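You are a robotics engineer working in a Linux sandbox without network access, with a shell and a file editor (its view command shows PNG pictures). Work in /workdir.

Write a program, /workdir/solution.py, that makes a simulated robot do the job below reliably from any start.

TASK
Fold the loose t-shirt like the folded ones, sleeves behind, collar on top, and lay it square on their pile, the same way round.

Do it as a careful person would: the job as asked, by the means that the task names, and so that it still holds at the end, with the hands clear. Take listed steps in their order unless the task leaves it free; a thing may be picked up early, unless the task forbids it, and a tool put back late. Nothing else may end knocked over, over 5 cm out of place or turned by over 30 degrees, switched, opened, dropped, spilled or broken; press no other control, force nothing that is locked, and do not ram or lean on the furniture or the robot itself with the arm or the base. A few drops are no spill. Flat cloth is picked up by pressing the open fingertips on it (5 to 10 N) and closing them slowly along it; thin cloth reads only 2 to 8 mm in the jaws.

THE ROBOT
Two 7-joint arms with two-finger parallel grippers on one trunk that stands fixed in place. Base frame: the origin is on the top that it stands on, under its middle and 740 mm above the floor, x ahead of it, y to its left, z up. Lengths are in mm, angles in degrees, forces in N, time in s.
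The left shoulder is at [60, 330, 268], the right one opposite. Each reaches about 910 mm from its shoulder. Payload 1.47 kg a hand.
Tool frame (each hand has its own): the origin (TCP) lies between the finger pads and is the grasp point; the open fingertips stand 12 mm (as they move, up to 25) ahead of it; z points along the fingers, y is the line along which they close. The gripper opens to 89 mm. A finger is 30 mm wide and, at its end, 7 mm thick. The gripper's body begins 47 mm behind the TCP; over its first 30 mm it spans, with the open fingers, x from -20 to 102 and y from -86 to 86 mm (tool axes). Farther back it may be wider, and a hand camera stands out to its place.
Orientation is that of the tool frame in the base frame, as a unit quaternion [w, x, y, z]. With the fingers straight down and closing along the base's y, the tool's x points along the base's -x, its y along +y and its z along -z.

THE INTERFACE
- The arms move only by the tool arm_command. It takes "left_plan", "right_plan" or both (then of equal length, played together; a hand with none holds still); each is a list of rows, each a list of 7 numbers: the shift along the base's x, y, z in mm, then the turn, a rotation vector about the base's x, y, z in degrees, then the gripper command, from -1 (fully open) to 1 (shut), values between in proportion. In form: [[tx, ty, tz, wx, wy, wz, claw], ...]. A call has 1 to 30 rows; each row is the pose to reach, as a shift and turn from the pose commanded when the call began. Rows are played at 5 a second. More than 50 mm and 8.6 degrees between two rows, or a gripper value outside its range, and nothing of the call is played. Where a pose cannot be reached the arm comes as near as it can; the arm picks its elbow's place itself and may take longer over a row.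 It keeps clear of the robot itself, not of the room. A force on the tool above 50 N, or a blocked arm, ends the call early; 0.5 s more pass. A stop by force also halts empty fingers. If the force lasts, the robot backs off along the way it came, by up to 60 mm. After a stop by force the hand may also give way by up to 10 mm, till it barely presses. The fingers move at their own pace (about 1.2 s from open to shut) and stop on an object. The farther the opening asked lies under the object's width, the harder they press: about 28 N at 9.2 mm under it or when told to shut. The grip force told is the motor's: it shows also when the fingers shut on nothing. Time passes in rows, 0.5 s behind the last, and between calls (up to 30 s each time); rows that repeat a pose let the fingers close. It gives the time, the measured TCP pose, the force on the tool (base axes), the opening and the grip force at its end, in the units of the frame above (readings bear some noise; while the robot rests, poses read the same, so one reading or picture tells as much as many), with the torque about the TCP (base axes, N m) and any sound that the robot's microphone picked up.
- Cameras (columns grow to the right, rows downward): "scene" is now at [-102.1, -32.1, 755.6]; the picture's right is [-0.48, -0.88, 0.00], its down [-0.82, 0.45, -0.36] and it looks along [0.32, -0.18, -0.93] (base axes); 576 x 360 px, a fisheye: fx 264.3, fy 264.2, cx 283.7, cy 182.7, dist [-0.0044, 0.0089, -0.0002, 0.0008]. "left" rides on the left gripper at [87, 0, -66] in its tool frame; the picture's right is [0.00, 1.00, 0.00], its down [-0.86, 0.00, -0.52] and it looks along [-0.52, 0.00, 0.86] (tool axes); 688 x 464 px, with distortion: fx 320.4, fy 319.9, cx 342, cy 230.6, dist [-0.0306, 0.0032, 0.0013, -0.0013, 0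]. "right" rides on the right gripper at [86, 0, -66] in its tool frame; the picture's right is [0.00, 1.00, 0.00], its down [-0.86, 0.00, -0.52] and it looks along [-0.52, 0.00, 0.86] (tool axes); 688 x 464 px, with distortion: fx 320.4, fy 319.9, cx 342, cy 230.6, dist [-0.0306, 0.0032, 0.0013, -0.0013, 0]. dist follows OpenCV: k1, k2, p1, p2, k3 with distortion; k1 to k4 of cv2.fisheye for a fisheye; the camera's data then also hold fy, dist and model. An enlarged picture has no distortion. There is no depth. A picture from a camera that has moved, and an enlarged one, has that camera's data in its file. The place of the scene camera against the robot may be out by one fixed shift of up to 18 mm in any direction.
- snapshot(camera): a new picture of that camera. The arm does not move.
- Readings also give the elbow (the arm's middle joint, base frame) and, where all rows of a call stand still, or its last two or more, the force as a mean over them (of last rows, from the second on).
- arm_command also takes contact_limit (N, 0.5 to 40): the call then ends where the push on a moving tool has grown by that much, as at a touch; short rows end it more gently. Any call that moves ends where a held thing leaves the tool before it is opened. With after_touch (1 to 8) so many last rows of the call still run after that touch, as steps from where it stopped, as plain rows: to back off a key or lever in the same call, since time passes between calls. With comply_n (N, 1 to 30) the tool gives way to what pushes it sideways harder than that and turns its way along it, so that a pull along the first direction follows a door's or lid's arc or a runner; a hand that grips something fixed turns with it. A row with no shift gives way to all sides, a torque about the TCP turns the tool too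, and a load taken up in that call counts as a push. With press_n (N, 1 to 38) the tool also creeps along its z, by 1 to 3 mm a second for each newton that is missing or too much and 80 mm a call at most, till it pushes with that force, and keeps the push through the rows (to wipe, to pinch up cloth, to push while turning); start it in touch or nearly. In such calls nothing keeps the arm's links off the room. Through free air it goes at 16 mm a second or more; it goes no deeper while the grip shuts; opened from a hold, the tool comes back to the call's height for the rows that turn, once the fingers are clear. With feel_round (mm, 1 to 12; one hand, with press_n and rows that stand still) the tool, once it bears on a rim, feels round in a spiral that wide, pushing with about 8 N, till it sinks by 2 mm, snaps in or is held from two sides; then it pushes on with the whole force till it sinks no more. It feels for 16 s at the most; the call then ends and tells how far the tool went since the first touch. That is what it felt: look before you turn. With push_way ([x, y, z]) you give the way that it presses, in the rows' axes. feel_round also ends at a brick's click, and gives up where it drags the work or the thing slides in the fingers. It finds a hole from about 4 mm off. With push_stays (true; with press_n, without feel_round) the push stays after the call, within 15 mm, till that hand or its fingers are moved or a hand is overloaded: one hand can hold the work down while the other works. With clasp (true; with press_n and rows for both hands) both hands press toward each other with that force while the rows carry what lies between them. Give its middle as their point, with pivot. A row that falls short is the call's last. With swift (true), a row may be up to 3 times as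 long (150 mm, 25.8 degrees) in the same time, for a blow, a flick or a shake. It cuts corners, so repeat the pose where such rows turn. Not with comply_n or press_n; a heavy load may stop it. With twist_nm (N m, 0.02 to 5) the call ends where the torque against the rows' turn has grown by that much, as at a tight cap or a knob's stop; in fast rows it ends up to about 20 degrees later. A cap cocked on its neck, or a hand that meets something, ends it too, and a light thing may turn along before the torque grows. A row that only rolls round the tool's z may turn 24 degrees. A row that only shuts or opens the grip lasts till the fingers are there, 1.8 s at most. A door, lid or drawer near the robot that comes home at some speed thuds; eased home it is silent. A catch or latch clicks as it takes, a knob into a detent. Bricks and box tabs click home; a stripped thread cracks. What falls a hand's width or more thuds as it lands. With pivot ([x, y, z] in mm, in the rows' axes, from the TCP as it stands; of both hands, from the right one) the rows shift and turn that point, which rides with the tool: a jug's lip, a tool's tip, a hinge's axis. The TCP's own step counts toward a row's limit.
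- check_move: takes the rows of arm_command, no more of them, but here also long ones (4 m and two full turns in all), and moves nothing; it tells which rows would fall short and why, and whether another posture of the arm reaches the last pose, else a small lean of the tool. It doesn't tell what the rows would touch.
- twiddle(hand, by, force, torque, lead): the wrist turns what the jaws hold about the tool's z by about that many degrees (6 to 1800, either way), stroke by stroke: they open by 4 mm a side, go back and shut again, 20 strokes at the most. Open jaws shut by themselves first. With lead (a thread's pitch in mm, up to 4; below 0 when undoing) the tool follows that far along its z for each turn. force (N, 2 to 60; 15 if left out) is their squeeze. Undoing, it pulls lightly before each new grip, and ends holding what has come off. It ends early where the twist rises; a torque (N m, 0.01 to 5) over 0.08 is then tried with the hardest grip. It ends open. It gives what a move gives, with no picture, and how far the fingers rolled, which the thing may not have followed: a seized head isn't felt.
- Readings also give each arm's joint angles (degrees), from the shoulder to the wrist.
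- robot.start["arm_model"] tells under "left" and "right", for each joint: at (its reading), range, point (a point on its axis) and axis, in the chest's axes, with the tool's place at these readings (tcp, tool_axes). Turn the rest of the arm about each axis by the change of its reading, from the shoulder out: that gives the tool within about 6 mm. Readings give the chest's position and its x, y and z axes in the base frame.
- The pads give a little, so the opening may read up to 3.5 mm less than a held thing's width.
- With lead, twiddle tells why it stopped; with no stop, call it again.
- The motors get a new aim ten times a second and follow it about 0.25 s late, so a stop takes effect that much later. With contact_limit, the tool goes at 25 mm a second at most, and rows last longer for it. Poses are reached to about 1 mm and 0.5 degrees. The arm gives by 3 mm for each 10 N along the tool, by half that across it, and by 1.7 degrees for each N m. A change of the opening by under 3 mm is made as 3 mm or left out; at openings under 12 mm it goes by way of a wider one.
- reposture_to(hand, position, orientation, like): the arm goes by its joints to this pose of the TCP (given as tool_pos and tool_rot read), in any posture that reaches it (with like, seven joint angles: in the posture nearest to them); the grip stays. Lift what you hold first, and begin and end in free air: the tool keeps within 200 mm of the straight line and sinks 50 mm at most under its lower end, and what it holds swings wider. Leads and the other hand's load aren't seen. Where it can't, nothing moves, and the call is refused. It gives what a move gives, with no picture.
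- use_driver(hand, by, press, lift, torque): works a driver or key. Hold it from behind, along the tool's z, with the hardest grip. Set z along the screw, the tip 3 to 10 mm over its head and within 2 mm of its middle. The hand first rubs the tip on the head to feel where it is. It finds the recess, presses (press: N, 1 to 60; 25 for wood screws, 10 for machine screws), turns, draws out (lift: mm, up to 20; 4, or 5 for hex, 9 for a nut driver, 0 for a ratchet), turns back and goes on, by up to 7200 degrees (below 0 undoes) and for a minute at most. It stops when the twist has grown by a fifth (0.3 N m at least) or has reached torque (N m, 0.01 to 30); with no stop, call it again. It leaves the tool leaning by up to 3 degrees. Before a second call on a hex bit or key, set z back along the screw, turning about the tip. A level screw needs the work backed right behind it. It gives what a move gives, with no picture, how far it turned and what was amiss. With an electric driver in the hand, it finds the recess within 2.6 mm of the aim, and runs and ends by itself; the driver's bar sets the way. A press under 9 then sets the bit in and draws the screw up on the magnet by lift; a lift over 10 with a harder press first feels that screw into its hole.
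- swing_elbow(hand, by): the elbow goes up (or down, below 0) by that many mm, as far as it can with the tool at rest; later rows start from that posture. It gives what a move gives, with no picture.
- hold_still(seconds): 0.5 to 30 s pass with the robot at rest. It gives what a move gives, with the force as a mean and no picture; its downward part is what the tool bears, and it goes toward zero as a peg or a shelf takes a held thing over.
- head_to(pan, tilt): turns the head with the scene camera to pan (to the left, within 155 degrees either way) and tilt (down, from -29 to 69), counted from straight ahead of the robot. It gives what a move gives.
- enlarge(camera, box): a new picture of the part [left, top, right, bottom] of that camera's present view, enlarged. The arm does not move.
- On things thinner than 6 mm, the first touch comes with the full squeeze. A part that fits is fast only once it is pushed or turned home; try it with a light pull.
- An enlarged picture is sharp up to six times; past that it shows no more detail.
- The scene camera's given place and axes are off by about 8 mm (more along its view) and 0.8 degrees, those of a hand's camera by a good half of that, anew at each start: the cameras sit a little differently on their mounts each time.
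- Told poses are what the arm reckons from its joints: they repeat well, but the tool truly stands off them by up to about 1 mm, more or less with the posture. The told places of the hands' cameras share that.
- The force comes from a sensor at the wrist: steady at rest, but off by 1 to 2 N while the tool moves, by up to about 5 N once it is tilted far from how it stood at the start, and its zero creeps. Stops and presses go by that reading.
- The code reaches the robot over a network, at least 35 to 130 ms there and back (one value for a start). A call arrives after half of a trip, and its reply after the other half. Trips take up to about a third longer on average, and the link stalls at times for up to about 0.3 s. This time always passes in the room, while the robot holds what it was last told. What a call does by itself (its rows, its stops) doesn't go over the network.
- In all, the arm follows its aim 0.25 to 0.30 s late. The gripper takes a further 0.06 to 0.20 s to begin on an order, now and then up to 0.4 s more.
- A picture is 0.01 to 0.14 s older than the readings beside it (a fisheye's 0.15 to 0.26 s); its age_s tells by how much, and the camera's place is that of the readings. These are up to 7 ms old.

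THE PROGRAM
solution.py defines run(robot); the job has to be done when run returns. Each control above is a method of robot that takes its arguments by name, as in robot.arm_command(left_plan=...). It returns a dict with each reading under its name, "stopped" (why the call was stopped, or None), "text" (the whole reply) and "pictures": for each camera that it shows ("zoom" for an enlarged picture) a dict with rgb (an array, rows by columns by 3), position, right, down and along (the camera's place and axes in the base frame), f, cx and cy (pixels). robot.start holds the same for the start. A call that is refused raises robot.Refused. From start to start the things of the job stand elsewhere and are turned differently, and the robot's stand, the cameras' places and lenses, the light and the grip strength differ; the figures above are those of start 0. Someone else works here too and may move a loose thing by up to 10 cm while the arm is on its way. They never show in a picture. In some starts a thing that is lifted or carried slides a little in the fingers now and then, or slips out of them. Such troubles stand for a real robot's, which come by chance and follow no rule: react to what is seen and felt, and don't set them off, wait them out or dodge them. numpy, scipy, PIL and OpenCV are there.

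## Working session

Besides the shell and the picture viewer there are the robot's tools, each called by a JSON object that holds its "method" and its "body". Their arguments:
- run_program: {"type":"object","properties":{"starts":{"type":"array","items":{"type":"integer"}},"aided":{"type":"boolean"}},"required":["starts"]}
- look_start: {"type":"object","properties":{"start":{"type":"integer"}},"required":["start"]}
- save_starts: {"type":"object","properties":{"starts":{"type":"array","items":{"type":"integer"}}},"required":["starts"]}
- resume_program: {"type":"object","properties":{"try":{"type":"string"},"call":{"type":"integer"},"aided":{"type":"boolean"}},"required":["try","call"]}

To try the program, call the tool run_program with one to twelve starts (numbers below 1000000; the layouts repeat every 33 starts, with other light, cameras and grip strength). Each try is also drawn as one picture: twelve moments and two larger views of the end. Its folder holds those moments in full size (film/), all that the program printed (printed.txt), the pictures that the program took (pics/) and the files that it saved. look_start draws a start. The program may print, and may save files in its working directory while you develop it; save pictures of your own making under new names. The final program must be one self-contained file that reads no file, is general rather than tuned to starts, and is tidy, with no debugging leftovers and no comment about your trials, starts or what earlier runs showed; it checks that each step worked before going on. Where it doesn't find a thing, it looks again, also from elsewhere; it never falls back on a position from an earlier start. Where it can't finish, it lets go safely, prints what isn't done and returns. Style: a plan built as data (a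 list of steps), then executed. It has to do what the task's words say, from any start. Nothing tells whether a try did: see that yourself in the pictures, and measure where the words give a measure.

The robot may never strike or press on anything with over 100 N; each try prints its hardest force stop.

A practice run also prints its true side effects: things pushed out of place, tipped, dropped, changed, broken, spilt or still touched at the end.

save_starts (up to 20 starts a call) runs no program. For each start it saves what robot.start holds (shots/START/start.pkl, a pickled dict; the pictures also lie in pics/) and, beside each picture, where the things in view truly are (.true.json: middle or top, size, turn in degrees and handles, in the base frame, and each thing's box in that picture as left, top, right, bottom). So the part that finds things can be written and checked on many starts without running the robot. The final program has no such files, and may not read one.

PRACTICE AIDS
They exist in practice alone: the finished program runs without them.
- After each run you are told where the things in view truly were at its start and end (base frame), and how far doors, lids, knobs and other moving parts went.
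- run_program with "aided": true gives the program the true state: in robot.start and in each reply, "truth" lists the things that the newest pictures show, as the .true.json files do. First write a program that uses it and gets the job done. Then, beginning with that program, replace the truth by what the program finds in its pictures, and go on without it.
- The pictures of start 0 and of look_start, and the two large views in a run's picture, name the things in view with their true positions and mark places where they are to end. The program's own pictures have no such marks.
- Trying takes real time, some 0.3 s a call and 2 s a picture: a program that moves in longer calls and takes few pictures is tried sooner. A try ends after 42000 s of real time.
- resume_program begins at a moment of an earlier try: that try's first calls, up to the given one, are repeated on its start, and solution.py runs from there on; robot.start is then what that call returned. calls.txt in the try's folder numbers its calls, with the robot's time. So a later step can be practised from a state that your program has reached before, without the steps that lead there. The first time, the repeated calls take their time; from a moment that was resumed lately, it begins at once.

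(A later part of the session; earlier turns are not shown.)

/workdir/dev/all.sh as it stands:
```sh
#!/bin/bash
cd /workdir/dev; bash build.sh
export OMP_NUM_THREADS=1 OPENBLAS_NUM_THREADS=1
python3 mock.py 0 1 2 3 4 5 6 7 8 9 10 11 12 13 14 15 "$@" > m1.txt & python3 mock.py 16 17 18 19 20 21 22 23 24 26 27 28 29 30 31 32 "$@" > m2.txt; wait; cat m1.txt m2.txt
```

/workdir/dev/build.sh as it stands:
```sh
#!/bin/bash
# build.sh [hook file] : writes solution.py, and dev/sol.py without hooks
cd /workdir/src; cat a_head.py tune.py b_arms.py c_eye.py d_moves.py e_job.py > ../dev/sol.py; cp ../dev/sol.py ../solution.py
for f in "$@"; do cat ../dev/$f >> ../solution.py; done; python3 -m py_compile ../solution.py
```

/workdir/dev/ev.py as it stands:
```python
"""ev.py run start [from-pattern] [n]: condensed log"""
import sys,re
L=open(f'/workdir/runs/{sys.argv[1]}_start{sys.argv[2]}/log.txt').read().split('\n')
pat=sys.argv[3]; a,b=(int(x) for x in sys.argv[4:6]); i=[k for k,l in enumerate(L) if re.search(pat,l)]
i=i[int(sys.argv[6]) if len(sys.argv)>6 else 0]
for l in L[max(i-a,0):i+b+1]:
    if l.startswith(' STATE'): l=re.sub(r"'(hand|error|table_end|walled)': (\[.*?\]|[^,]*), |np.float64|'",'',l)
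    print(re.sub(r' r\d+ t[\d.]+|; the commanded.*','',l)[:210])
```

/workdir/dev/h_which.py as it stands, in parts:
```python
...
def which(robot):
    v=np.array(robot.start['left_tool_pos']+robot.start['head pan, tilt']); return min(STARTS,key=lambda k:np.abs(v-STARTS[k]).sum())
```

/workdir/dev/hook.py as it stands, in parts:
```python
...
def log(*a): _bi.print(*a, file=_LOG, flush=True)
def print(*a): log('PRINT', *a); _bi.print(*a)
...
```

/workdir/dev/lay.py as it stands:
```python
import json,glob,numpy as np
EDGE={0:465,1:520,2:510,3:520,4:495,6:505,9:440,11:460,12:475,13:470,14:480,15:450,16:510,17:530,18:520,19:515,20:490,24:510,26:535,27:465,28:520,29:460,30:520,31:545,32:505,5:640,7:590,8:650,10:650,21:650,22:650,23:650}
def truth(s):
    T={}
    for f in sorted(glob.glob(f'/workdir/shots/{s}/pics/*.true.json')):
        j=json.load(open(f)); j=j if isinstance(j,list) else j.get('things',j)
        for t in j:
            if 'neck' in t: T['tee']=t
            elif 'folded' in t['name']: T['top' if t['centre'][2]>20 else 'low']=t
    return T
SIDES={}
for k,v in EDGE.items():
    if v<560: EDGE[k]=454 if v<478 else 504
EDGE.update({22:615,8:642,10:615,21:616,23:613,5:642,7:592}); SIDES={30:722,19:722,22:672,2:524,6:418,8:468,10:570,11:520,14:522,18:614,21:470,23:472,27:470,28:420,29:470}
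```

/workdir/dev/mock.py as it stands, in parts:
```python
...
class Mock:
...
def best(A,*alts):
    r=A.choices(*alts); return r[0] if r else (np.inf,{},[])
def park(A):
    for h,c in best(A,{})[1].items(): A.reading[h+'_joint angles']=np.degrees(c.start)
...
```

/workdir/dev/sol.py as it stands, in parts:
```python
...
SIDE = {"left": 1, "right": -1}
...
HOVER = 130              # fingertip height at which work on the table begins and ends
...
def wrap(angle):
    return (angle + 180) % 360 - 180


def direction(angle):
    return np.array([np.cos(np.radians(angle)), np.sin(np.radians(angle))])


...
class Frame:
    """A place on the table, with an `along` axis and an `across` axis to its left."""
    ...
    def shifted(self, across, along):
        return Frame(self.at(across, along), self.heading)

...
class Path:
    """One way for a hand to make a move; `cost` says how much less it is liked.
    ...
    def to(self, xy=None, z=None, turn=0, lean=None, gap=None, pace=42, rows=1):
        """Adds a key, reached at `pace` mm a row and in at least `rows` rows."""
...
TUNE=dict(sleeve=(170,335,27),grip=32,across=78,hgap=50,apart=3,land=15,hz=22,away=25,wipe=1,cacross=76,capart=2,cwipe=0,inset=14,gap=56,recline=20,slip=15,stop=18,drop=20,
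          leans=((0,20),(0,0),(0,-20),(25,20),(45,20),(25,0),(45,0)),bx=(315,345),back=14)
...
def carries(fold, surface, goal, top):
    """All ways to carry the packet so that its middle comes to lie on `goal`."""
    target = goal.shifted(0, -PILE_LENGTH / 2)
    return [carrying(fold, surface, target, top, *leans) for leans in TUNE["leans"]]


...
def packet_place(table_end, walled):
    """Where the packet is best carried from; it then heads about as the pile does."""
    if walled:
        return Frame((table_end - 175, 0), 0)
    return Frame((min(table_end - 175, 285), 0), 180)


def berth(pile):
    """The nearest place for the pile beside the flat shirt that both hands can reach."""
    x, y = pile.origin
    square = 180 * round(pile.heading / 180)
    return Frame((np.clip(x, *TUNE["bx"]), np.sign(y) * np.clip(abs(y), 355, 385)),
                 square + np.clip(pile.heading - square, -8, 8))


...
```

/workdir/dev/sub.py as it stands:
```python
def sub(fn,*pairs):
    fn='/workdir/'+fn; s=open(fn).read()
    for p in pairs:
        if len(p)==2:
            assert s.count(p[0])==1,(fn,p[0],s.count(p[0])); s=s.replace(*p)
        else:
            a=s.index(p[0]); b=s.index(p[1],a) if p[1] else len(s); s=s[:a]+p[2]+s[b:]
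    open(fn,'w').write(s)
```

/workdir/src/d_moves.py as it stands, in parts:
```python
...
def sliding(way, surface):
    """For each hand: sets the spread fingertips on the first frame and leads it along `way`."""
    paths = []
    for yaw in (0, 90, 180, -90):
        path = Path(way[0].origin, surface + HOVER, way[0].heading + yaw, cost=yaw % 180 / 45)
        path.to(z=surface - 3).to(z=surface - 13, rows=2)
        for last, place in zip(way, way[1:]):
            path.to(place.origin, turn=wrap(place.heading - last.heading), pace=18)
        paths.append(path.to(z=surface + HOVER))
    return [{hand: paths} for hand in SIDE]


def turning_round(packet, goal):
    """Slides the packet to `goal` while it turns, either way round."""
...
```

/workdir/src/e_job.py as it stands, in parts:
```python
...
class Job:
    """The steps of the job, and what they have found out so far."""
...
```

```bash
cd /workdir/dev; python3 - <<'E'
from sub import sub
sub('src/d_moves.py',
 ('    for yaw in (0, 90, 180, -90):\n        path = Path(way[0]','    return [{hand: paths} for hand in SIDE]\n\n\ndef turning_round','''    for yaw, tilt in product((0, 90, 180, -90), (0, 14, -14, 26, -26)):
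        touch = surface - 13 + 0.27 * abs(tilt)
        path = Path(way[0].origin, surface + HOVER, way[0].heading + yaw,
                    tilt * direction(way[0].heading + yaw), cost=yaw % 180 / 45 + abs(tilt) / 7)
        path.to(z=touch + 10).to(z=touch, rows=2)
        for last, place in zip(way, way[1:]):
            path.to(place.origin, turn=wrap(place.heading - last.heading),
                    lean=tilt * direction(place.heading + yaw), pace=18)
        paths.append(path.to(z=surface + HOVER))
'''))
E
bash build.sh; export OMP_NUM_THREADS=1 OPENBLAS_NUM_THREADS=1; time bash all.sh slide back carry draw spin
```

```text
 0 (274,341)193>(315,355)188* site(55,0) tail(350,130) carry:7/1.6/3.3
 1 (321,390)170>(321,385)172 site(84,0) tail(370,150) carry:7/2.2
 2 (253,151)191>(315,355)188* site(84,0) tail(370,130) carry:8/1.6/3.3
 3 (198,157)189>(315,355)188* site(84,0) tail(370,130) carry:8/1.6/3.3
 4 (279,409)175>(315,385)175 site(84,0) tail(370,150)
 5 (275,-282)357>(315,-355)357* site(115,0) tail(370,270) carry:6/3.4/1.6
 6 (190,120)180>(315,355)180* site(84,0) tail(370,130)
 7 (106,-542)359>(315,-385)359 site(87,0) tail(370,150)
 8 (221,-165)2>(315,-355)2* site(115,0) tail(370,270)
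 9 (166,545)157>(315,385)172 site(55,0) tail(350,190) draw:10l/5.6
10 (285,-226)23>(315,-355)8* site(110,0) tail(370,270) carry:7/2.5
11 (271,268)193>(315,355)188* site(55,0) tail(350,130) carry:7/1.6/3.3
12 (167,511)171>(315,385)172 site(55,0) tail(350,190)
13 (185,550)160>(315,385)172 site(55,0) tail(350,190) draw:8l/3.0
14 (259,145)176>(315,355)176* site(84,0) tail(370,130)
15 (169,523)198>(315,385)188 site(55,0) tail(350,190) carry:7/1.6/3.3
16 (321,382)184>(321,382)184 site(84,0) tail(370,150) carry:8/1.6/3.3
17 (318,222)161>(318,355)172* site(84,0) tail(370,130) carry:7/1.2/1.2
18 (275,258)152>(315,355)172* site(84,0) tail(370,130) carry:7/1.2/1.2
19 (252,482)175>(315,385)175 site(84,0) tail(370,150)
20 (212,513)167>(315,385)172 site(84,0) tail(370,150) carry:7/2.2
21 (217,-117)27>(315,-355)8* site(111,0) tail(370,270) carry:7/2.5
22 (273,-402)347>(315,-385)352 site(110,0) tail(370,210) carry:7/3.0/1.2
23 (219,-143)16>(315,-355)8* site(108,0) tail(370,270) carry:7/2.5
24 (300,341)158>(315,355)172* site(84,0) tail(370,130) carry:7/1.2/1.2
26 (295,279)179>(315,355)179* site(84,0) tail(370,130)
27 (266,210)200>(315,355)188* site(55,0) tail(350,130) carry:7/1.6/3.3
28 (233,68)165>(315,355)172* site(84,0) tail(370,130) carry:7/1.2/1.2
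29 (216,169)188>(315,355)188* site(55,0) tail(350,130) carry:7/1.6/3.3
30 (281,512)214>(315,385)188 site(84,0) tail(370,150) carry:8/1.6/3.3
31 (237,141)171>(315,355)172* site(84,0) tail(370,130) carry:7/1.2/1.2
32 (265,154)160>(315,355)172* site(84,0) tail(370,130) carry:7/1.2/1.2
real	2m9.845s
user	4m13.364s
sys	0m0.434s
```

```bash
cd /workdir/dev; cat > scan.py <<'E'
from mock import *
st=int(sys.argv[1]); J=Job(Mock(st)); A=J.arms; end=EDGE[st]; walled=end>560
if walled: A.walls=(-np.inf,end-10)
park(A)
for x,y,h in product((300,330,360),(355,385),(-8,0,8)):
    B=Frame((x,-y if walled else y),h+180*(not walled)); c,ch,w=best(A,*carries(packet_place(end,walled).shifted(0,-114),0,B,42))
    print(st,x,y,h,'%.1f'%c,*[f"{k[0]} pc{ch[k].path.cost:.1f} lean0{ch[k].path.keys[0][4:6]} entry{ch[k].path.keys[9][4:6]} end{ch[k].path.keys[12][4:6]}" for k in w],flush=True)
E
export OMP_NUM_THREADS=1 OPENBLAS_NUM_THREADS=1; (python3 scan.py 3 > m1.txt & python3 scan.py 7 > m2.txt; wait); cat m1.txt m2.txt
```

```text
3 300 355 -8 6.6 l pc1.2 lean0[ 0. -4.] entry[-25.  -0.] end[-1. -4.] r pc1.2 lean0[-0.  4.] entry[-24.   7.] end[1. 4.]
3 300 355 0 6.1 l pc0.8 lean0[ 0. -4.] entry[-45.  -4.] end[-20.  -4.] r pc2.5 lean0[-0.  4.] entry[-45.  25.] end[-20.  25.]
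3 300 355 8 7.7 l pc1.6 lean0[ 0. -4.] entry[-44. -10.] end[ 1. -4.] r pc3.3 lean0[-0.  4.] entry[-48.  18.] end[-3. 25.]
3 300 385 -8 6.8 l pc0.4 lean0[ 0. -4.] entry[-25.  -0.] end[-20.  -1.] r pc2.2 lean0[-0.  4.] entry[-21.  28.] end[-16.  28.]
3 300 385 0 6.1 l pc0.8 lean0[ 0. -4.] entry[-45.  -4.] end[-20.  -4.] r pc2.5 lean0[-0.  4.] entry[-45.  25.] end[-20.  25.]
3 300 385 8 7.7 l pc1.6 lean0[ 0. -4.] entry[-44. -10.] end[ 1. -4.] r pc3.3 lean0[-0.  4.] entry[-48.  18.] end[-3. 25.]
3 330 355 -8 6.1 l pc0.4 lean0[ 0. -4.] entry[-25.  -0.] end[-20.  -1.] r pc2.2 lean0[-0.  4.] entry[-21.  28.] end[-16.  28.]
3 330 355 0 5.5 l pc0.4 lean0[ 0. -4.] entry[-25.  -4.] end[-20.  -4.] r pc2.2 lean0[-0.  4.] entry[-25.  25.] end[-20.  25.]
3 330 355 8 7.7 l pc1.6 lean0[ 0. -4.] entry[-44. -10.] end[ 1. -4.] r pc3.3 lean0[-0.  4.] entry[-48.  18.] end[-3. 25.]
3 330 385 -8 6.8 l pc0.4 lean0[ 0. -4.] entry[-25.  -0.] end[-20.  -1.] r pc2.2 lean0[-0.  4.] entry[-21.  28.] end[-16.  28.]
3 330 385 0 7.1 l pc1.2 lean0[ 0. -4.] entry[-25.  -4.] end[ 0. -4.] r pc3.0 lean0[-0.  4.] entry[-25.  25.] end[-0. 25.]
3 330 385 8 8.6 l pc2.8 lean0[ 0. -4.] entry[-27.  11.] end[-2. 15.] r pc3.0 lean0[-0.  4.] entry[-28.  21.] end[-3. 25.]
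3 360 355 -8 4.0 l pc0.4 lean0[ 0. -4.] entry[-25.  -0.] end[-20.  -1.] r pc2.2 lean0[-0.  4.] entry[-21.  28.] end[-16.  28.]
3 360 355 0 7.1 l pc1.2 lean0[ 0. -4.] entry[-25.  -4.] end[ 0. -4.] r pc3.0 lean0[-0.  4.] entry[-25.  25.] end[-0. 25.]
3 360 355 8 7.1 l pc1.2 lean0[ 0. -4.] entry[-24.  -7.] end[ 1. -4.] r pc3.0 lean0[-0.  4.] entry[-28.  21.] end[-3. 25.]
3 360 385 -8 4.4 l pc0.4 lean0[ 0. -4.] entry[-25.  -0.] end[-20.  -1.] r pc2.2 lean0[-0.  4.] entry[-21.  28.] end[-16.  28.]
3 360 385 0 7.1 l pc1.2 lean0[ 0. -4.] entry[-25.  -4.] end[ 0. -4.] r pc3.0 lean0[-0.  4.] entry[-25.  25.] end[-0. 25.]
3 360 385 8 9.2 l pc1.2 lean0[ 0. -4.] entry[-24.  -7.] end[ 1. -4.] r pc4.5 lean0[-0. 15.] entry[-30.  34.] end[-5. 38.]
7 300 355 -8 6.7 l pc3.4 lean0[-0. -4.] entry[ -3. -25.] end[-23. -22.] r pc1.6 lean0[0. 4.] entry[1. 4.] end[-19.   7.]
7 300 355 0 5.5 l pc1.2 lean0[-0. -4.] entry[25. -4.] end[-0. -4.] r pc1.2 lean0[0. 4.] entry[25.  4.] end[0. 4.]
7 300 355 8 7.5 l pc3.4 lean0[-0. -4.] entry[  3. -25.] end[-16. -28.] r pc1.6 lean0[0. 4.] entry[-1.  4.] end[-20.   1.]
7 300 385 -8 6.7 l pc3.0 lean0[-0. -4.] entry[ 21. -28.] end[ -3. -25.] r pc1.2 lean0[0. 4.] entry[25.  0.] end[1. 4.]
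7 300 385 0 6.4 l pc2.5 lean0[-0. -4.] entry[ -0. -25.] end[ -0. -25.] r pc0.8 lean0[0. 4.] entry[0. 4.] end[0. 4.]
7 300 385 8 7.5 l pc3.4 lean0[-0. -4.] entry[  3. -25.] end[-16. -28.] r pc1.6 lean0[0. 4.] entry[-1.  4.] end[-20.   1.]
7 330 355 -8 6.7 l pc3.0 lean0[-0. -4.] entry[ 21. -28.] end[ -3. -25.] r pc1.2 lean0[0. 4.] entry[25.  0.] end[1. 4.]
7 330 355 0 6.0 l pc2.5 lean0[-0. -4.] entry[ -0. -25.] end[ -0. -25.] r pc0.8 lean0[0. 4.] entry[0. 4.] end[0. 4.]
7 330 355 8 6.9 l pc2.5 lean0[-0. -4.] entry[  3. -25.] end[  3. -25.] r pc0.8 lean0[0. 4.] entry[-1.  4.] end[-1.  4.]
7 330 385 -8 6.7 l pc3.0 lean0[-0. -4.] entry[ 21. -28.] end[ -3. -25.] r pc1.2 lean0[0. 4.] entry[25.  0.] end[1. 4.]
7 330 385 0 5.9 l pc2.5 lean0[-0. -4.] entry[ -0. -25.] end[ -0. -25.] r pc0.8 lean0[0. 4.] entry[0. 4.] end[0. 4.]
7 330 385 8 6.1 l pc2.5 lean0[-0. -4.] entry[  3. -25.] end[  3. -25.] r pc0.8 lean0[0. 4.] entry[-1.  4.] end[-1.  4.]
7 360 355 -8 6.2 l pc3.0 lean0[-0. -4.] entry[ 21. -28.] end[ -3. -25.] r pc1.2 lean0[0. 4.] entry[25.  0.] end[1. 4.]
7 360 355 0 5.8 l pc2.5 lean0[-0. -4.] entry[ -0. -25.] end[ -0. -25.] r pc0.8 lean0[0. 4.] entry[0. 4.] end[0. 4.]
7 360 355 8 6.2 l pc2.5 lean0[-0. -4.] entry[  3. -25.] end[  3. -25.] r pc0.8 lean0[0. 4.] entry[-1.  4.] end[-1.  4.]
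7 360 385 -8 6.0 l pc3.0 lean0[-0. -4.] entry[ 21. -28.] end[ -3. -25.] r pc1.2 lean0[0. 4.] entry[25.  0.] end[1. 4.]
7 360 385 0 6.7 l pc3.0 lean0[-0. -4.] entry[ 25. -25.] end[ -0. -25.] r pc1.2 lean0[0. 4.] entry[25.  4.] end[0. 4.]
7 360 385 8 5.8 l pc2.5 lean0[-0. -4.] entry[  3. -25.] end[  3. -25.] r pc0.8 lean0[0. 4.] entry[-1.  4.] end[-1.  4.]
```

```bash
cd /workdir/dev; sed -i 's/np.clip(pile.heading - square, -8, 8)/np.clip(pile.heading - square, -4, 4)/' ../src/d_moves.py; cat > h_var.py <<'E'
def setup(r):
    s=which(r); A,B,C=(170,335,27),(190,332,27),(205,325,27)
    v={2:(A,14),4:(B,8),7:(C,22),9:(B,14),10:(C,8),11:(A,22),15:(C,14),21:(B,22),22:(A,8),27:(B,14),28:(C,14),30:(A,14)}[s]
    TUNE.update(sleeve=v[0],back=v[1]); log('TUNE',s,v); G['limit']=4200
E
bash build.sh hook.py h_which.py h_var.py; python3 -m pyflakes sol.py 2>/dev/null | head; sed -n '/def inspect/,/def withdraw/p' sol.py
```

```text
    def inspect(self):
        """Checks the shirt on the pile, and takes it down again unless it lies square."""
        outline = Shape(self.look_at_pile(), None, self.table_end, PILE_HEIGHT + 6)
        overhang = pile_distance(self.pile, outline.points).max()
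        for mark in outline.view.prints(PILE_HEIGHT + 18):
            fold = mark.shifted(0, -self.print_to_fold)
            offset = self.pile.local(fold.at(0, PILE_LENGTH / 2))
            skew = wrap(mark.heading - self.pile.heading)
            self.note = overhang, offset, skew
            if overhang < 25 and np.abs(offset).max() < 22 and abs(skew) < 12:
                return
            if overhang < 110:
                place = packet_place(self.table_end, self.walled)
                self.handle(*carries(fold, PILE_HEIGHT, place, 0))
                raise Askew("the shirt did not lie square on the pile")
        self.handle(*(options for heading in (0, 90, -90)
                      for options in self.draw(Frame(self.pile.origin, heading), PILE_HEIGHT + 8)))
        raise Undone("the shirt came unfolded on the pile")

    def restore_pile(self):
        if self.home:
            self.slide_pile(self.home, PILE_HEIGHT + 8, TUNE["back"], self.measure_full_pile)

    def withdraw(self):
```

{"method": "run_program", "body": {"starts": [2,4,7,9,10,11,15,21,22,27,28,30], "aided": true}}

```text
start 2: the program ran to its end; ended at 288 s after 137 calls; force stops 0; side effects: tee pile was pushed out of place; picture: runs/020_start2/film.png
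truly, at the start (base frame, mm): embroidered red t-shirt middle [266.0, -118.0, 26.0], its own corners (two of the hem, then the upper outer ends) [[247.0, -118.0, 1.0], [298.0, -161.0, 1.0], [330.0, -188.0, 5.0], [179.0, -70.0, 1.0]], the middle of its top edge [304.0, -226.0, 1.0], 24% lying open; folded red t-shirt middle [253.0, 151.0, 31.0], turned 101.0 degrees; folded red t-shirt middle [253.0, 141.0, 10.0], turned 98.0 degrees
truly, at the end (base frame, mm): embroidered red t-shirt middle [278.0, 81.0, 30.0], its own corners (two of the hem, then the upper outer ends) [[240.0, 23.0, 21.0], [204.0, 82.0, 30.0], [203.0, 58.0, 18.0], [252.0, 53.0, 14.0]], the middle of its top edge [200.0, 19.0, 8.0], 21% lying open; folded red t-shirt middle [245.0, 206.0, 31.0], turned 99.0 degrees; folded red t-shirt middle [247.0, 194.0, 10.0], turned 97.0 degrees

start 4: the program ran to its end; ended at 332 s after 144 calls; force stops 0; side effects: none; picture: runs/020_start4/film.png
truly, at the start (base frame, mm): embroidered red t-shirt middle [310.0, 123.0, 26.0], its own corners (two of the hem, then the upper outer ends) [[296.0, 136.0, 1.0], [304.0, 69.0, 1.0], [310.0, 28.0, 5.0], [279.0, 217.0, 1.0]], the middle of its top edge [264.0, 17.0, 1.0], 24% lying open; folded red t-shirt middle [279.0, 409.0, 31.0], turned 85.0 degrees; folded red t-shirt middle [281.0, 410.0, 10.0], turned 82.0 degrees
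truly, at the end (base frame, mm): embroidered red t-shirt middle [329.0, 387.0, 55.0], its own corners (two of the hem, then the upper outer ends) [[276.0, 378.0, 51.0], [288.0, 406.0, 51.0], [286.0, 456.0, 52.0], [270.0, 315.0, 43.0]], the middle of its top edge [204.0, 394.0, 44.0], 29% lying open; folded red t-shirt middle [317.0, 390.0, 31.0], turned 85.0 degrees; folded red t-shirt middle [318.0, 391.0, 10.0], turned 83.0 degrees

start 7: the program ran to its end; ended at 319 s after 151 calls; force stops 0; side effects: none; picture: runs/020_start7/film.png
truly, at the start (base frame, mm): embroidered red t-shirt middle [167.0, -159.0, 26.0], its own corners (two of the hem, then the upper outer ends) [[183.0, -170.0, 1.0], [164.0, -106.0, 1.0], [151.0, -66.0, 5.0], [213.0, -247.0, 1.0]], the middle of its top edge [195.0, -48.0, 1.0], 24% lying open; folded red t-shirt middle [106.0, -542.0, 31.0], turned -91.0 degrees; folded red t-shirt middle [104.0, -540.0, 10.0], turned -94.0 degrees
truly, at the end (base frame, mm): embroidered red t-shirt middle [290.0, 30.0, 5.0], its own corners (two of the hem, then the upper outer ends) [[66.0, -113.0, 2.0], [78.0, 170.0, 2.0], [387.0, 169.0, 1.0], [385.0, -172.0, 13.0]], the middle of its top edge [484.0, 35.0, 2.0], 91% lying open
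Setback while trying to fold the left side in: the fingers caught no cloth.
Setback while trying to fold the left side in: stopped in row 1 (left hand): the held thing left the tool; the commanded pose is now the measured one.
Setback while trying to fold the left side in: stopped in row 1 (left hand): the held thing left the tool; the commanded pose is now the measured one.

start 9: the program ran to its end; ended at 263 s after 115 calls; force stops 0; side effects: tee is still touched; picture: runs/020_start9/film.png
truly, at the start (base frame, mm): embroidered red t-shirt middle [182.0, 151.0, 26.0], its own corners (two of the hem, then the upper outer ends) [[163.0, 155.0, 1.0], [204.0, 102.0, 1.0], [230.0, 69.0, 5.0], [107.0, 216.0, 1.0]], the middle of its top edge [196.0, 37.0, 1.0], 24% lying open; folded red t-shirt middle [166.0, 545.0, 31.0], turned 67.0 degrees; folded red t-shirt middle [168.0, 537.0, 10.0], turned 65.0 degrees
truly, at the end (base frame, mm): embroidered red t-shirt middle [261.0, 5.0, 8.0], its own corners (two of the hem, then the upper outer ends) [[40.0, -48.0, 16.0], [57.0, 68.0, 30.0], [395.0, 30.0, 19.0], [394.0, -35.0, 18.0]], the middle of its top edge [449.0, 26.0, 2.0], 51% lying open

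start 10: the program ran to its end; ended at 308 s after 142 calls; force stops 0; side effects: tee pile was pushed out of place; picture: runs/020_start10/film.png
truly, at the start (base frame, mm): embroidered red t-shirt middle [218.0, 79.0, 26.0], its own corners (two of the hem, then the upper outer ends) [[235.0, 73.0, 1.0], [200.0, 130.0, 1.0], [178.0, 165.0, 5.0], [285.0, 7.0, 1.0]], the middle of its top edge [215.0, 194.0, 1.0], 24% lying open; folded red t-shirt middle [285.0, -226.0, 31.0], turned -67.0 degrees; folded red t-shirt middle [282.0, -224.0, 10.0], turned -69.0 degrees
truly, at the end (base frame, mm): embroidered red t-shirt middle [426.0, -4.0, 14.0], its own corners (two of the hem, then the upper outer ends) [[503.0, 12.0, 13.0], [479.0, -59.0, 12.0], [394.0, -78.0, 9.0], [416.0, 55.0, 9.0]], the middle of its top edge [544.0, -30.0, 2.0], 28% lying open

start 11: the program ran to its end; ended at 282 s after 129 calls; force stops 0; side effects: tee pile was pushed out of place; picture: runs/020_start11/film.png
truly, at the start (base frame, mm): embroidered red t-shirt middle [168.0, -120.0, 26.0], its own corners (two of the hem, then the upper outer ends) [[149.0, -116.0, 1.0], [191.0, -168.0, 1.0], [217.0, -201.0, 5.0], [92.0, -56.0, 1.0]], the middle of its top edge [184.0, -234.0, 1.0], 24% lying open; folded red t-shirt middle [271.0, 268.0, 31.0], turned 103.0 degrees
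truly, at the end (base frame, mm): embroidered red t-shirt middle [421.0, 6.0, 17.0], its own corners (two of the hem, then the upper outer ends) [[403.0, 255.0, 7.0], [374.0, 150.0, 2.0], [433.0, -144.0, 5.0], [394.0, 5.0, 3.0]], the middle of its top edge [430.0, -177.0, 29.0], 26% lying open; folded red t-shirt middle [315.0, 354.0, 31.0], turned 94.0 degrees; folded red t-shirt middle [314.0, 348.0, 10.0], turned 91.0 degrees
Setback while trying to fold the shoulders to the hem: the folded shirt does not match the pile.

start 15: the program ran to its end; ended at 258 s after 113 calls; force stops 0; side effects: tee is still touched; picture: runs/020_start15/film.png
truly, at the start (base frame, mm): embroidered red t-shirt middle [274.0, 198.0, 26.0], its own corners (two of the hem, then the upper outer ends) [[260.0, 211.0, 1.0], [268.0, 144.0, 1.0], [275.0, 103.0, 5.0], [242.0, 291.0, 1.0]], the middle of its top edge [229.0, 92.0, 1.0], 24% lying open; folded red t-shirt middle [169.0, 523.0, 31.0], turned 108.0 degrees; folded red t-shirt middle [171.0, 517.0, 10.0], turned 105.0 degrees
truly, at the end (base frame, mm): embroidered red t-shirt middle [268.0, -8.0, 8.0], its own corners (two of the hem, then the upper outer ends) [[43.0, -52.0, 21.0], [51.0, 38.0, 21.0], [408.0, 8.0, 17.0], [373.0, -46.0, 23.0]], the middle of its top edge [460.0, -14.0, 1.0], 51% lying open

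start 21: the program ran to its end; ended at 304 s after 134 calls; force stops 0; side effects: tee pile was pushed out of place; picture: runs/020_start21/film.png
truly, at the start (base frame, mm): embroidered red t-shirt middle [169.0, 118.0, 26.0], its own corners (two of the hem, then the upper outer ends) [[188.0, 115.0, 1.0], [143.0, 164.0, 1.0], [114.0, 195.0, 5.0], [249.0, 59.0, 1.0]], the middle of its top edge [146.0, 230.0, 1.0], 24% lying open; folded red t-shirt middle [217.0, -117.0, 31.0], turned -63.0 degrees; folded red t-shirt middle [214.0, -118.0, 10.0], turned -66.0 degrees
truly, at the end (base frame, mm): embroidered red t-shirt middle [318.0, -2.0, 6.0], its own corners (two of the hem, then the upper outer ends) [[98.0, -130.0, 2.0], [107.0, 36.0, 13.0], [409.0, 72.0, 25.0], [391.0, -164.0, 11.0]], the middle of its top edge [508.0, 30.0, 2.0], 70% lying open; folded red t-shirt middle [317.0, -350.0, 31.0], turned -87.0 degrees; folded red t-shirt middle [316.0, -345.0, 10.0], turned -89.0 degrees

start 22: the program ran to its end; ended at 301 s after 126 calls; force stops 0; side effects: none; picture: runs/020_start22/film.png
truly, at the start (base frame, mm): embroidered red t-shirt middle [229.0, -42.0, 26.0], its own corners (two of the hem, then the upper outer ends) [[246.0, -51.0, 1.0], [220.0, 11.0, 1.0], [203.0, 49.0, 5.0], [285.0, -124.0, 1.0]], the middle of its top edge [244.0, 72.0, 1.0], 24% lying open; folded red t-shirt middle [273.0, -402.0, 31.0], turned -103.0 degrees; folded red t-shirt middle [271.0, -400.0, 10.0], turned -106.0 degrees
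truly, at the end (base frame, mm): embroidered red t-shirt middle [429.0, 2.0, 14.0], its own corners (two of the hem, then the upper outer ends) [[503.0, 17.0, 15.0], [489.0, -34.0, 8.0], [424.0, -70.0, 9.0], [416.0, 89.0, 9.0]], the middle of its top edge [548.0, -17.0, 2.0], 28% lying open

start 27: the program ran to its end; ended at 265 s after 118 calls; force stops 0; side effects: tee pile was pushed out of place; tee is still touched; picture: runs/020_start27/film.png
truly, at the start (base frame, mm): embroidered red t-shirt middle [245.0, -201.0, 26.0], its own corners (two of the hem, then the upper outer ends) [[227.0, -196.0, 1.0], [264.0, -251.0, 1.0], [288.0, -286.0, 5.0], [175.0, -131.0, 1.0]], the middle of its top edge [251.0, -316.0, 1.0], 24% lying open; folded red t-shirt middle [266.0, 210.0, 31.0], turned 110.0 degrees; folded red t-shirt middle [268.0, 206.0, 10.0], turned 107.0 degrees
truly, at the end (base frame, mm): embroidered red t-shirt middle [271.0, -9.0, 7.0], its own corners (two of the hem, then the upper outer ends) [[44.0, -61.0, 18.0], [56.0, 32.0, 23.0], [413.0, 21.0, 16.0], [401.0, -22.0, 22.0]], the middle of its top edge [458.0, -6.0, 2.0], 50% lying open; folded red t-shirt middle [314.0, 349.0, 31.0], turned 93.0 degrees; folded red t-shirt middle [314.0, 344.0, 10.0], turned 91.0 degrees

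start 28: the program ran to its end; ended at 349 s after 184 calls; force stops 0; side effects: tee pile was pushed out of place; picture: runs/020_start28/film.png
truly, at the start (base frame, mm): embroidered red t-shirt middle [331.0, -175.0, 26.0], its own corners (two of the hem, then the upper outer ends) [[313.0, -170.0, 1.0], [350.0, -225.0, 1.0], [374.0, -260.0, 5.0], [261.0, -105.0, 1.0]], the middle of its top edge [338.0, -290.0, 1.0], 24% lying open; folded red t-shirt middle [233.0, 68.0, 31.0], turned 75.0 degrees; folded red t-shirt middle [235.0, 65.0, 10.0], turned 72.0 degrees
truly, at the end (base frame, mm): embroidered red t-shirt middle [309.0, -71.0, 6.0], its own corners (two of the hem, then the upper outer ends) [[78.0, -171.0, 8.0], [94.0, -19.0, 20.0], [452.0, -34.0, 18.0], [442.0, -207.0, 5.0]], the middle of its top edge [500.0, -49.0, 2.0], 67% lying open
Setback while trying to fold the right side in: the fingers caught no cloth.
Setback while trying to fold the right side in: the fingers caught no cloth.
Setback while trying to fold the right side in: the fingers caught no cloth.
Setback while trying to fold the right side in: the fingers caught no cloth.
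Setback while trying to fold the right side in: the fingers caught no cloth.
Setback while trying to fold the right side in: the fingers caught no cloth.

start 30: the program ran to its end; ended at 280 s after 122 calls; force stops 0; side effects: none; picture: runs/020_start30/film.png
truly, at the start (base frame, mm): embroidered red t-shirt middle [338.0, 103.0, 26.0], its own corners (two of the hem, then the upper outer ends) [[320.0, 106.0, 1.0], [362.0, 55.0, 1.0], [390.0, 23.0, 5.0], [262.0, 165.0, 1.0]], the middle of its top edge [357.0, -11.0, 1.0], 24% lying open; folded red t-shirt middle [281.0, 512.0, 31.0], turned 124.0 degrees; folded red t-shirt middle [286.0, 514.0, 10.0], turned 121.0 degrees
truly, at the end (base frame, mm): embroidered red t-shirt middle [289.0, -10.0, 14.0], its own corners (two of the hem, then the upper outer ends) [[208.0, -59.0, 13.0], [218.0, 17.0, 9.0], [237.0, 69.0, 17.0], [318.0, -142.0, 1.0]], the middle of its top edge [193.0, -1.0, 4.0], 29% lying open
```

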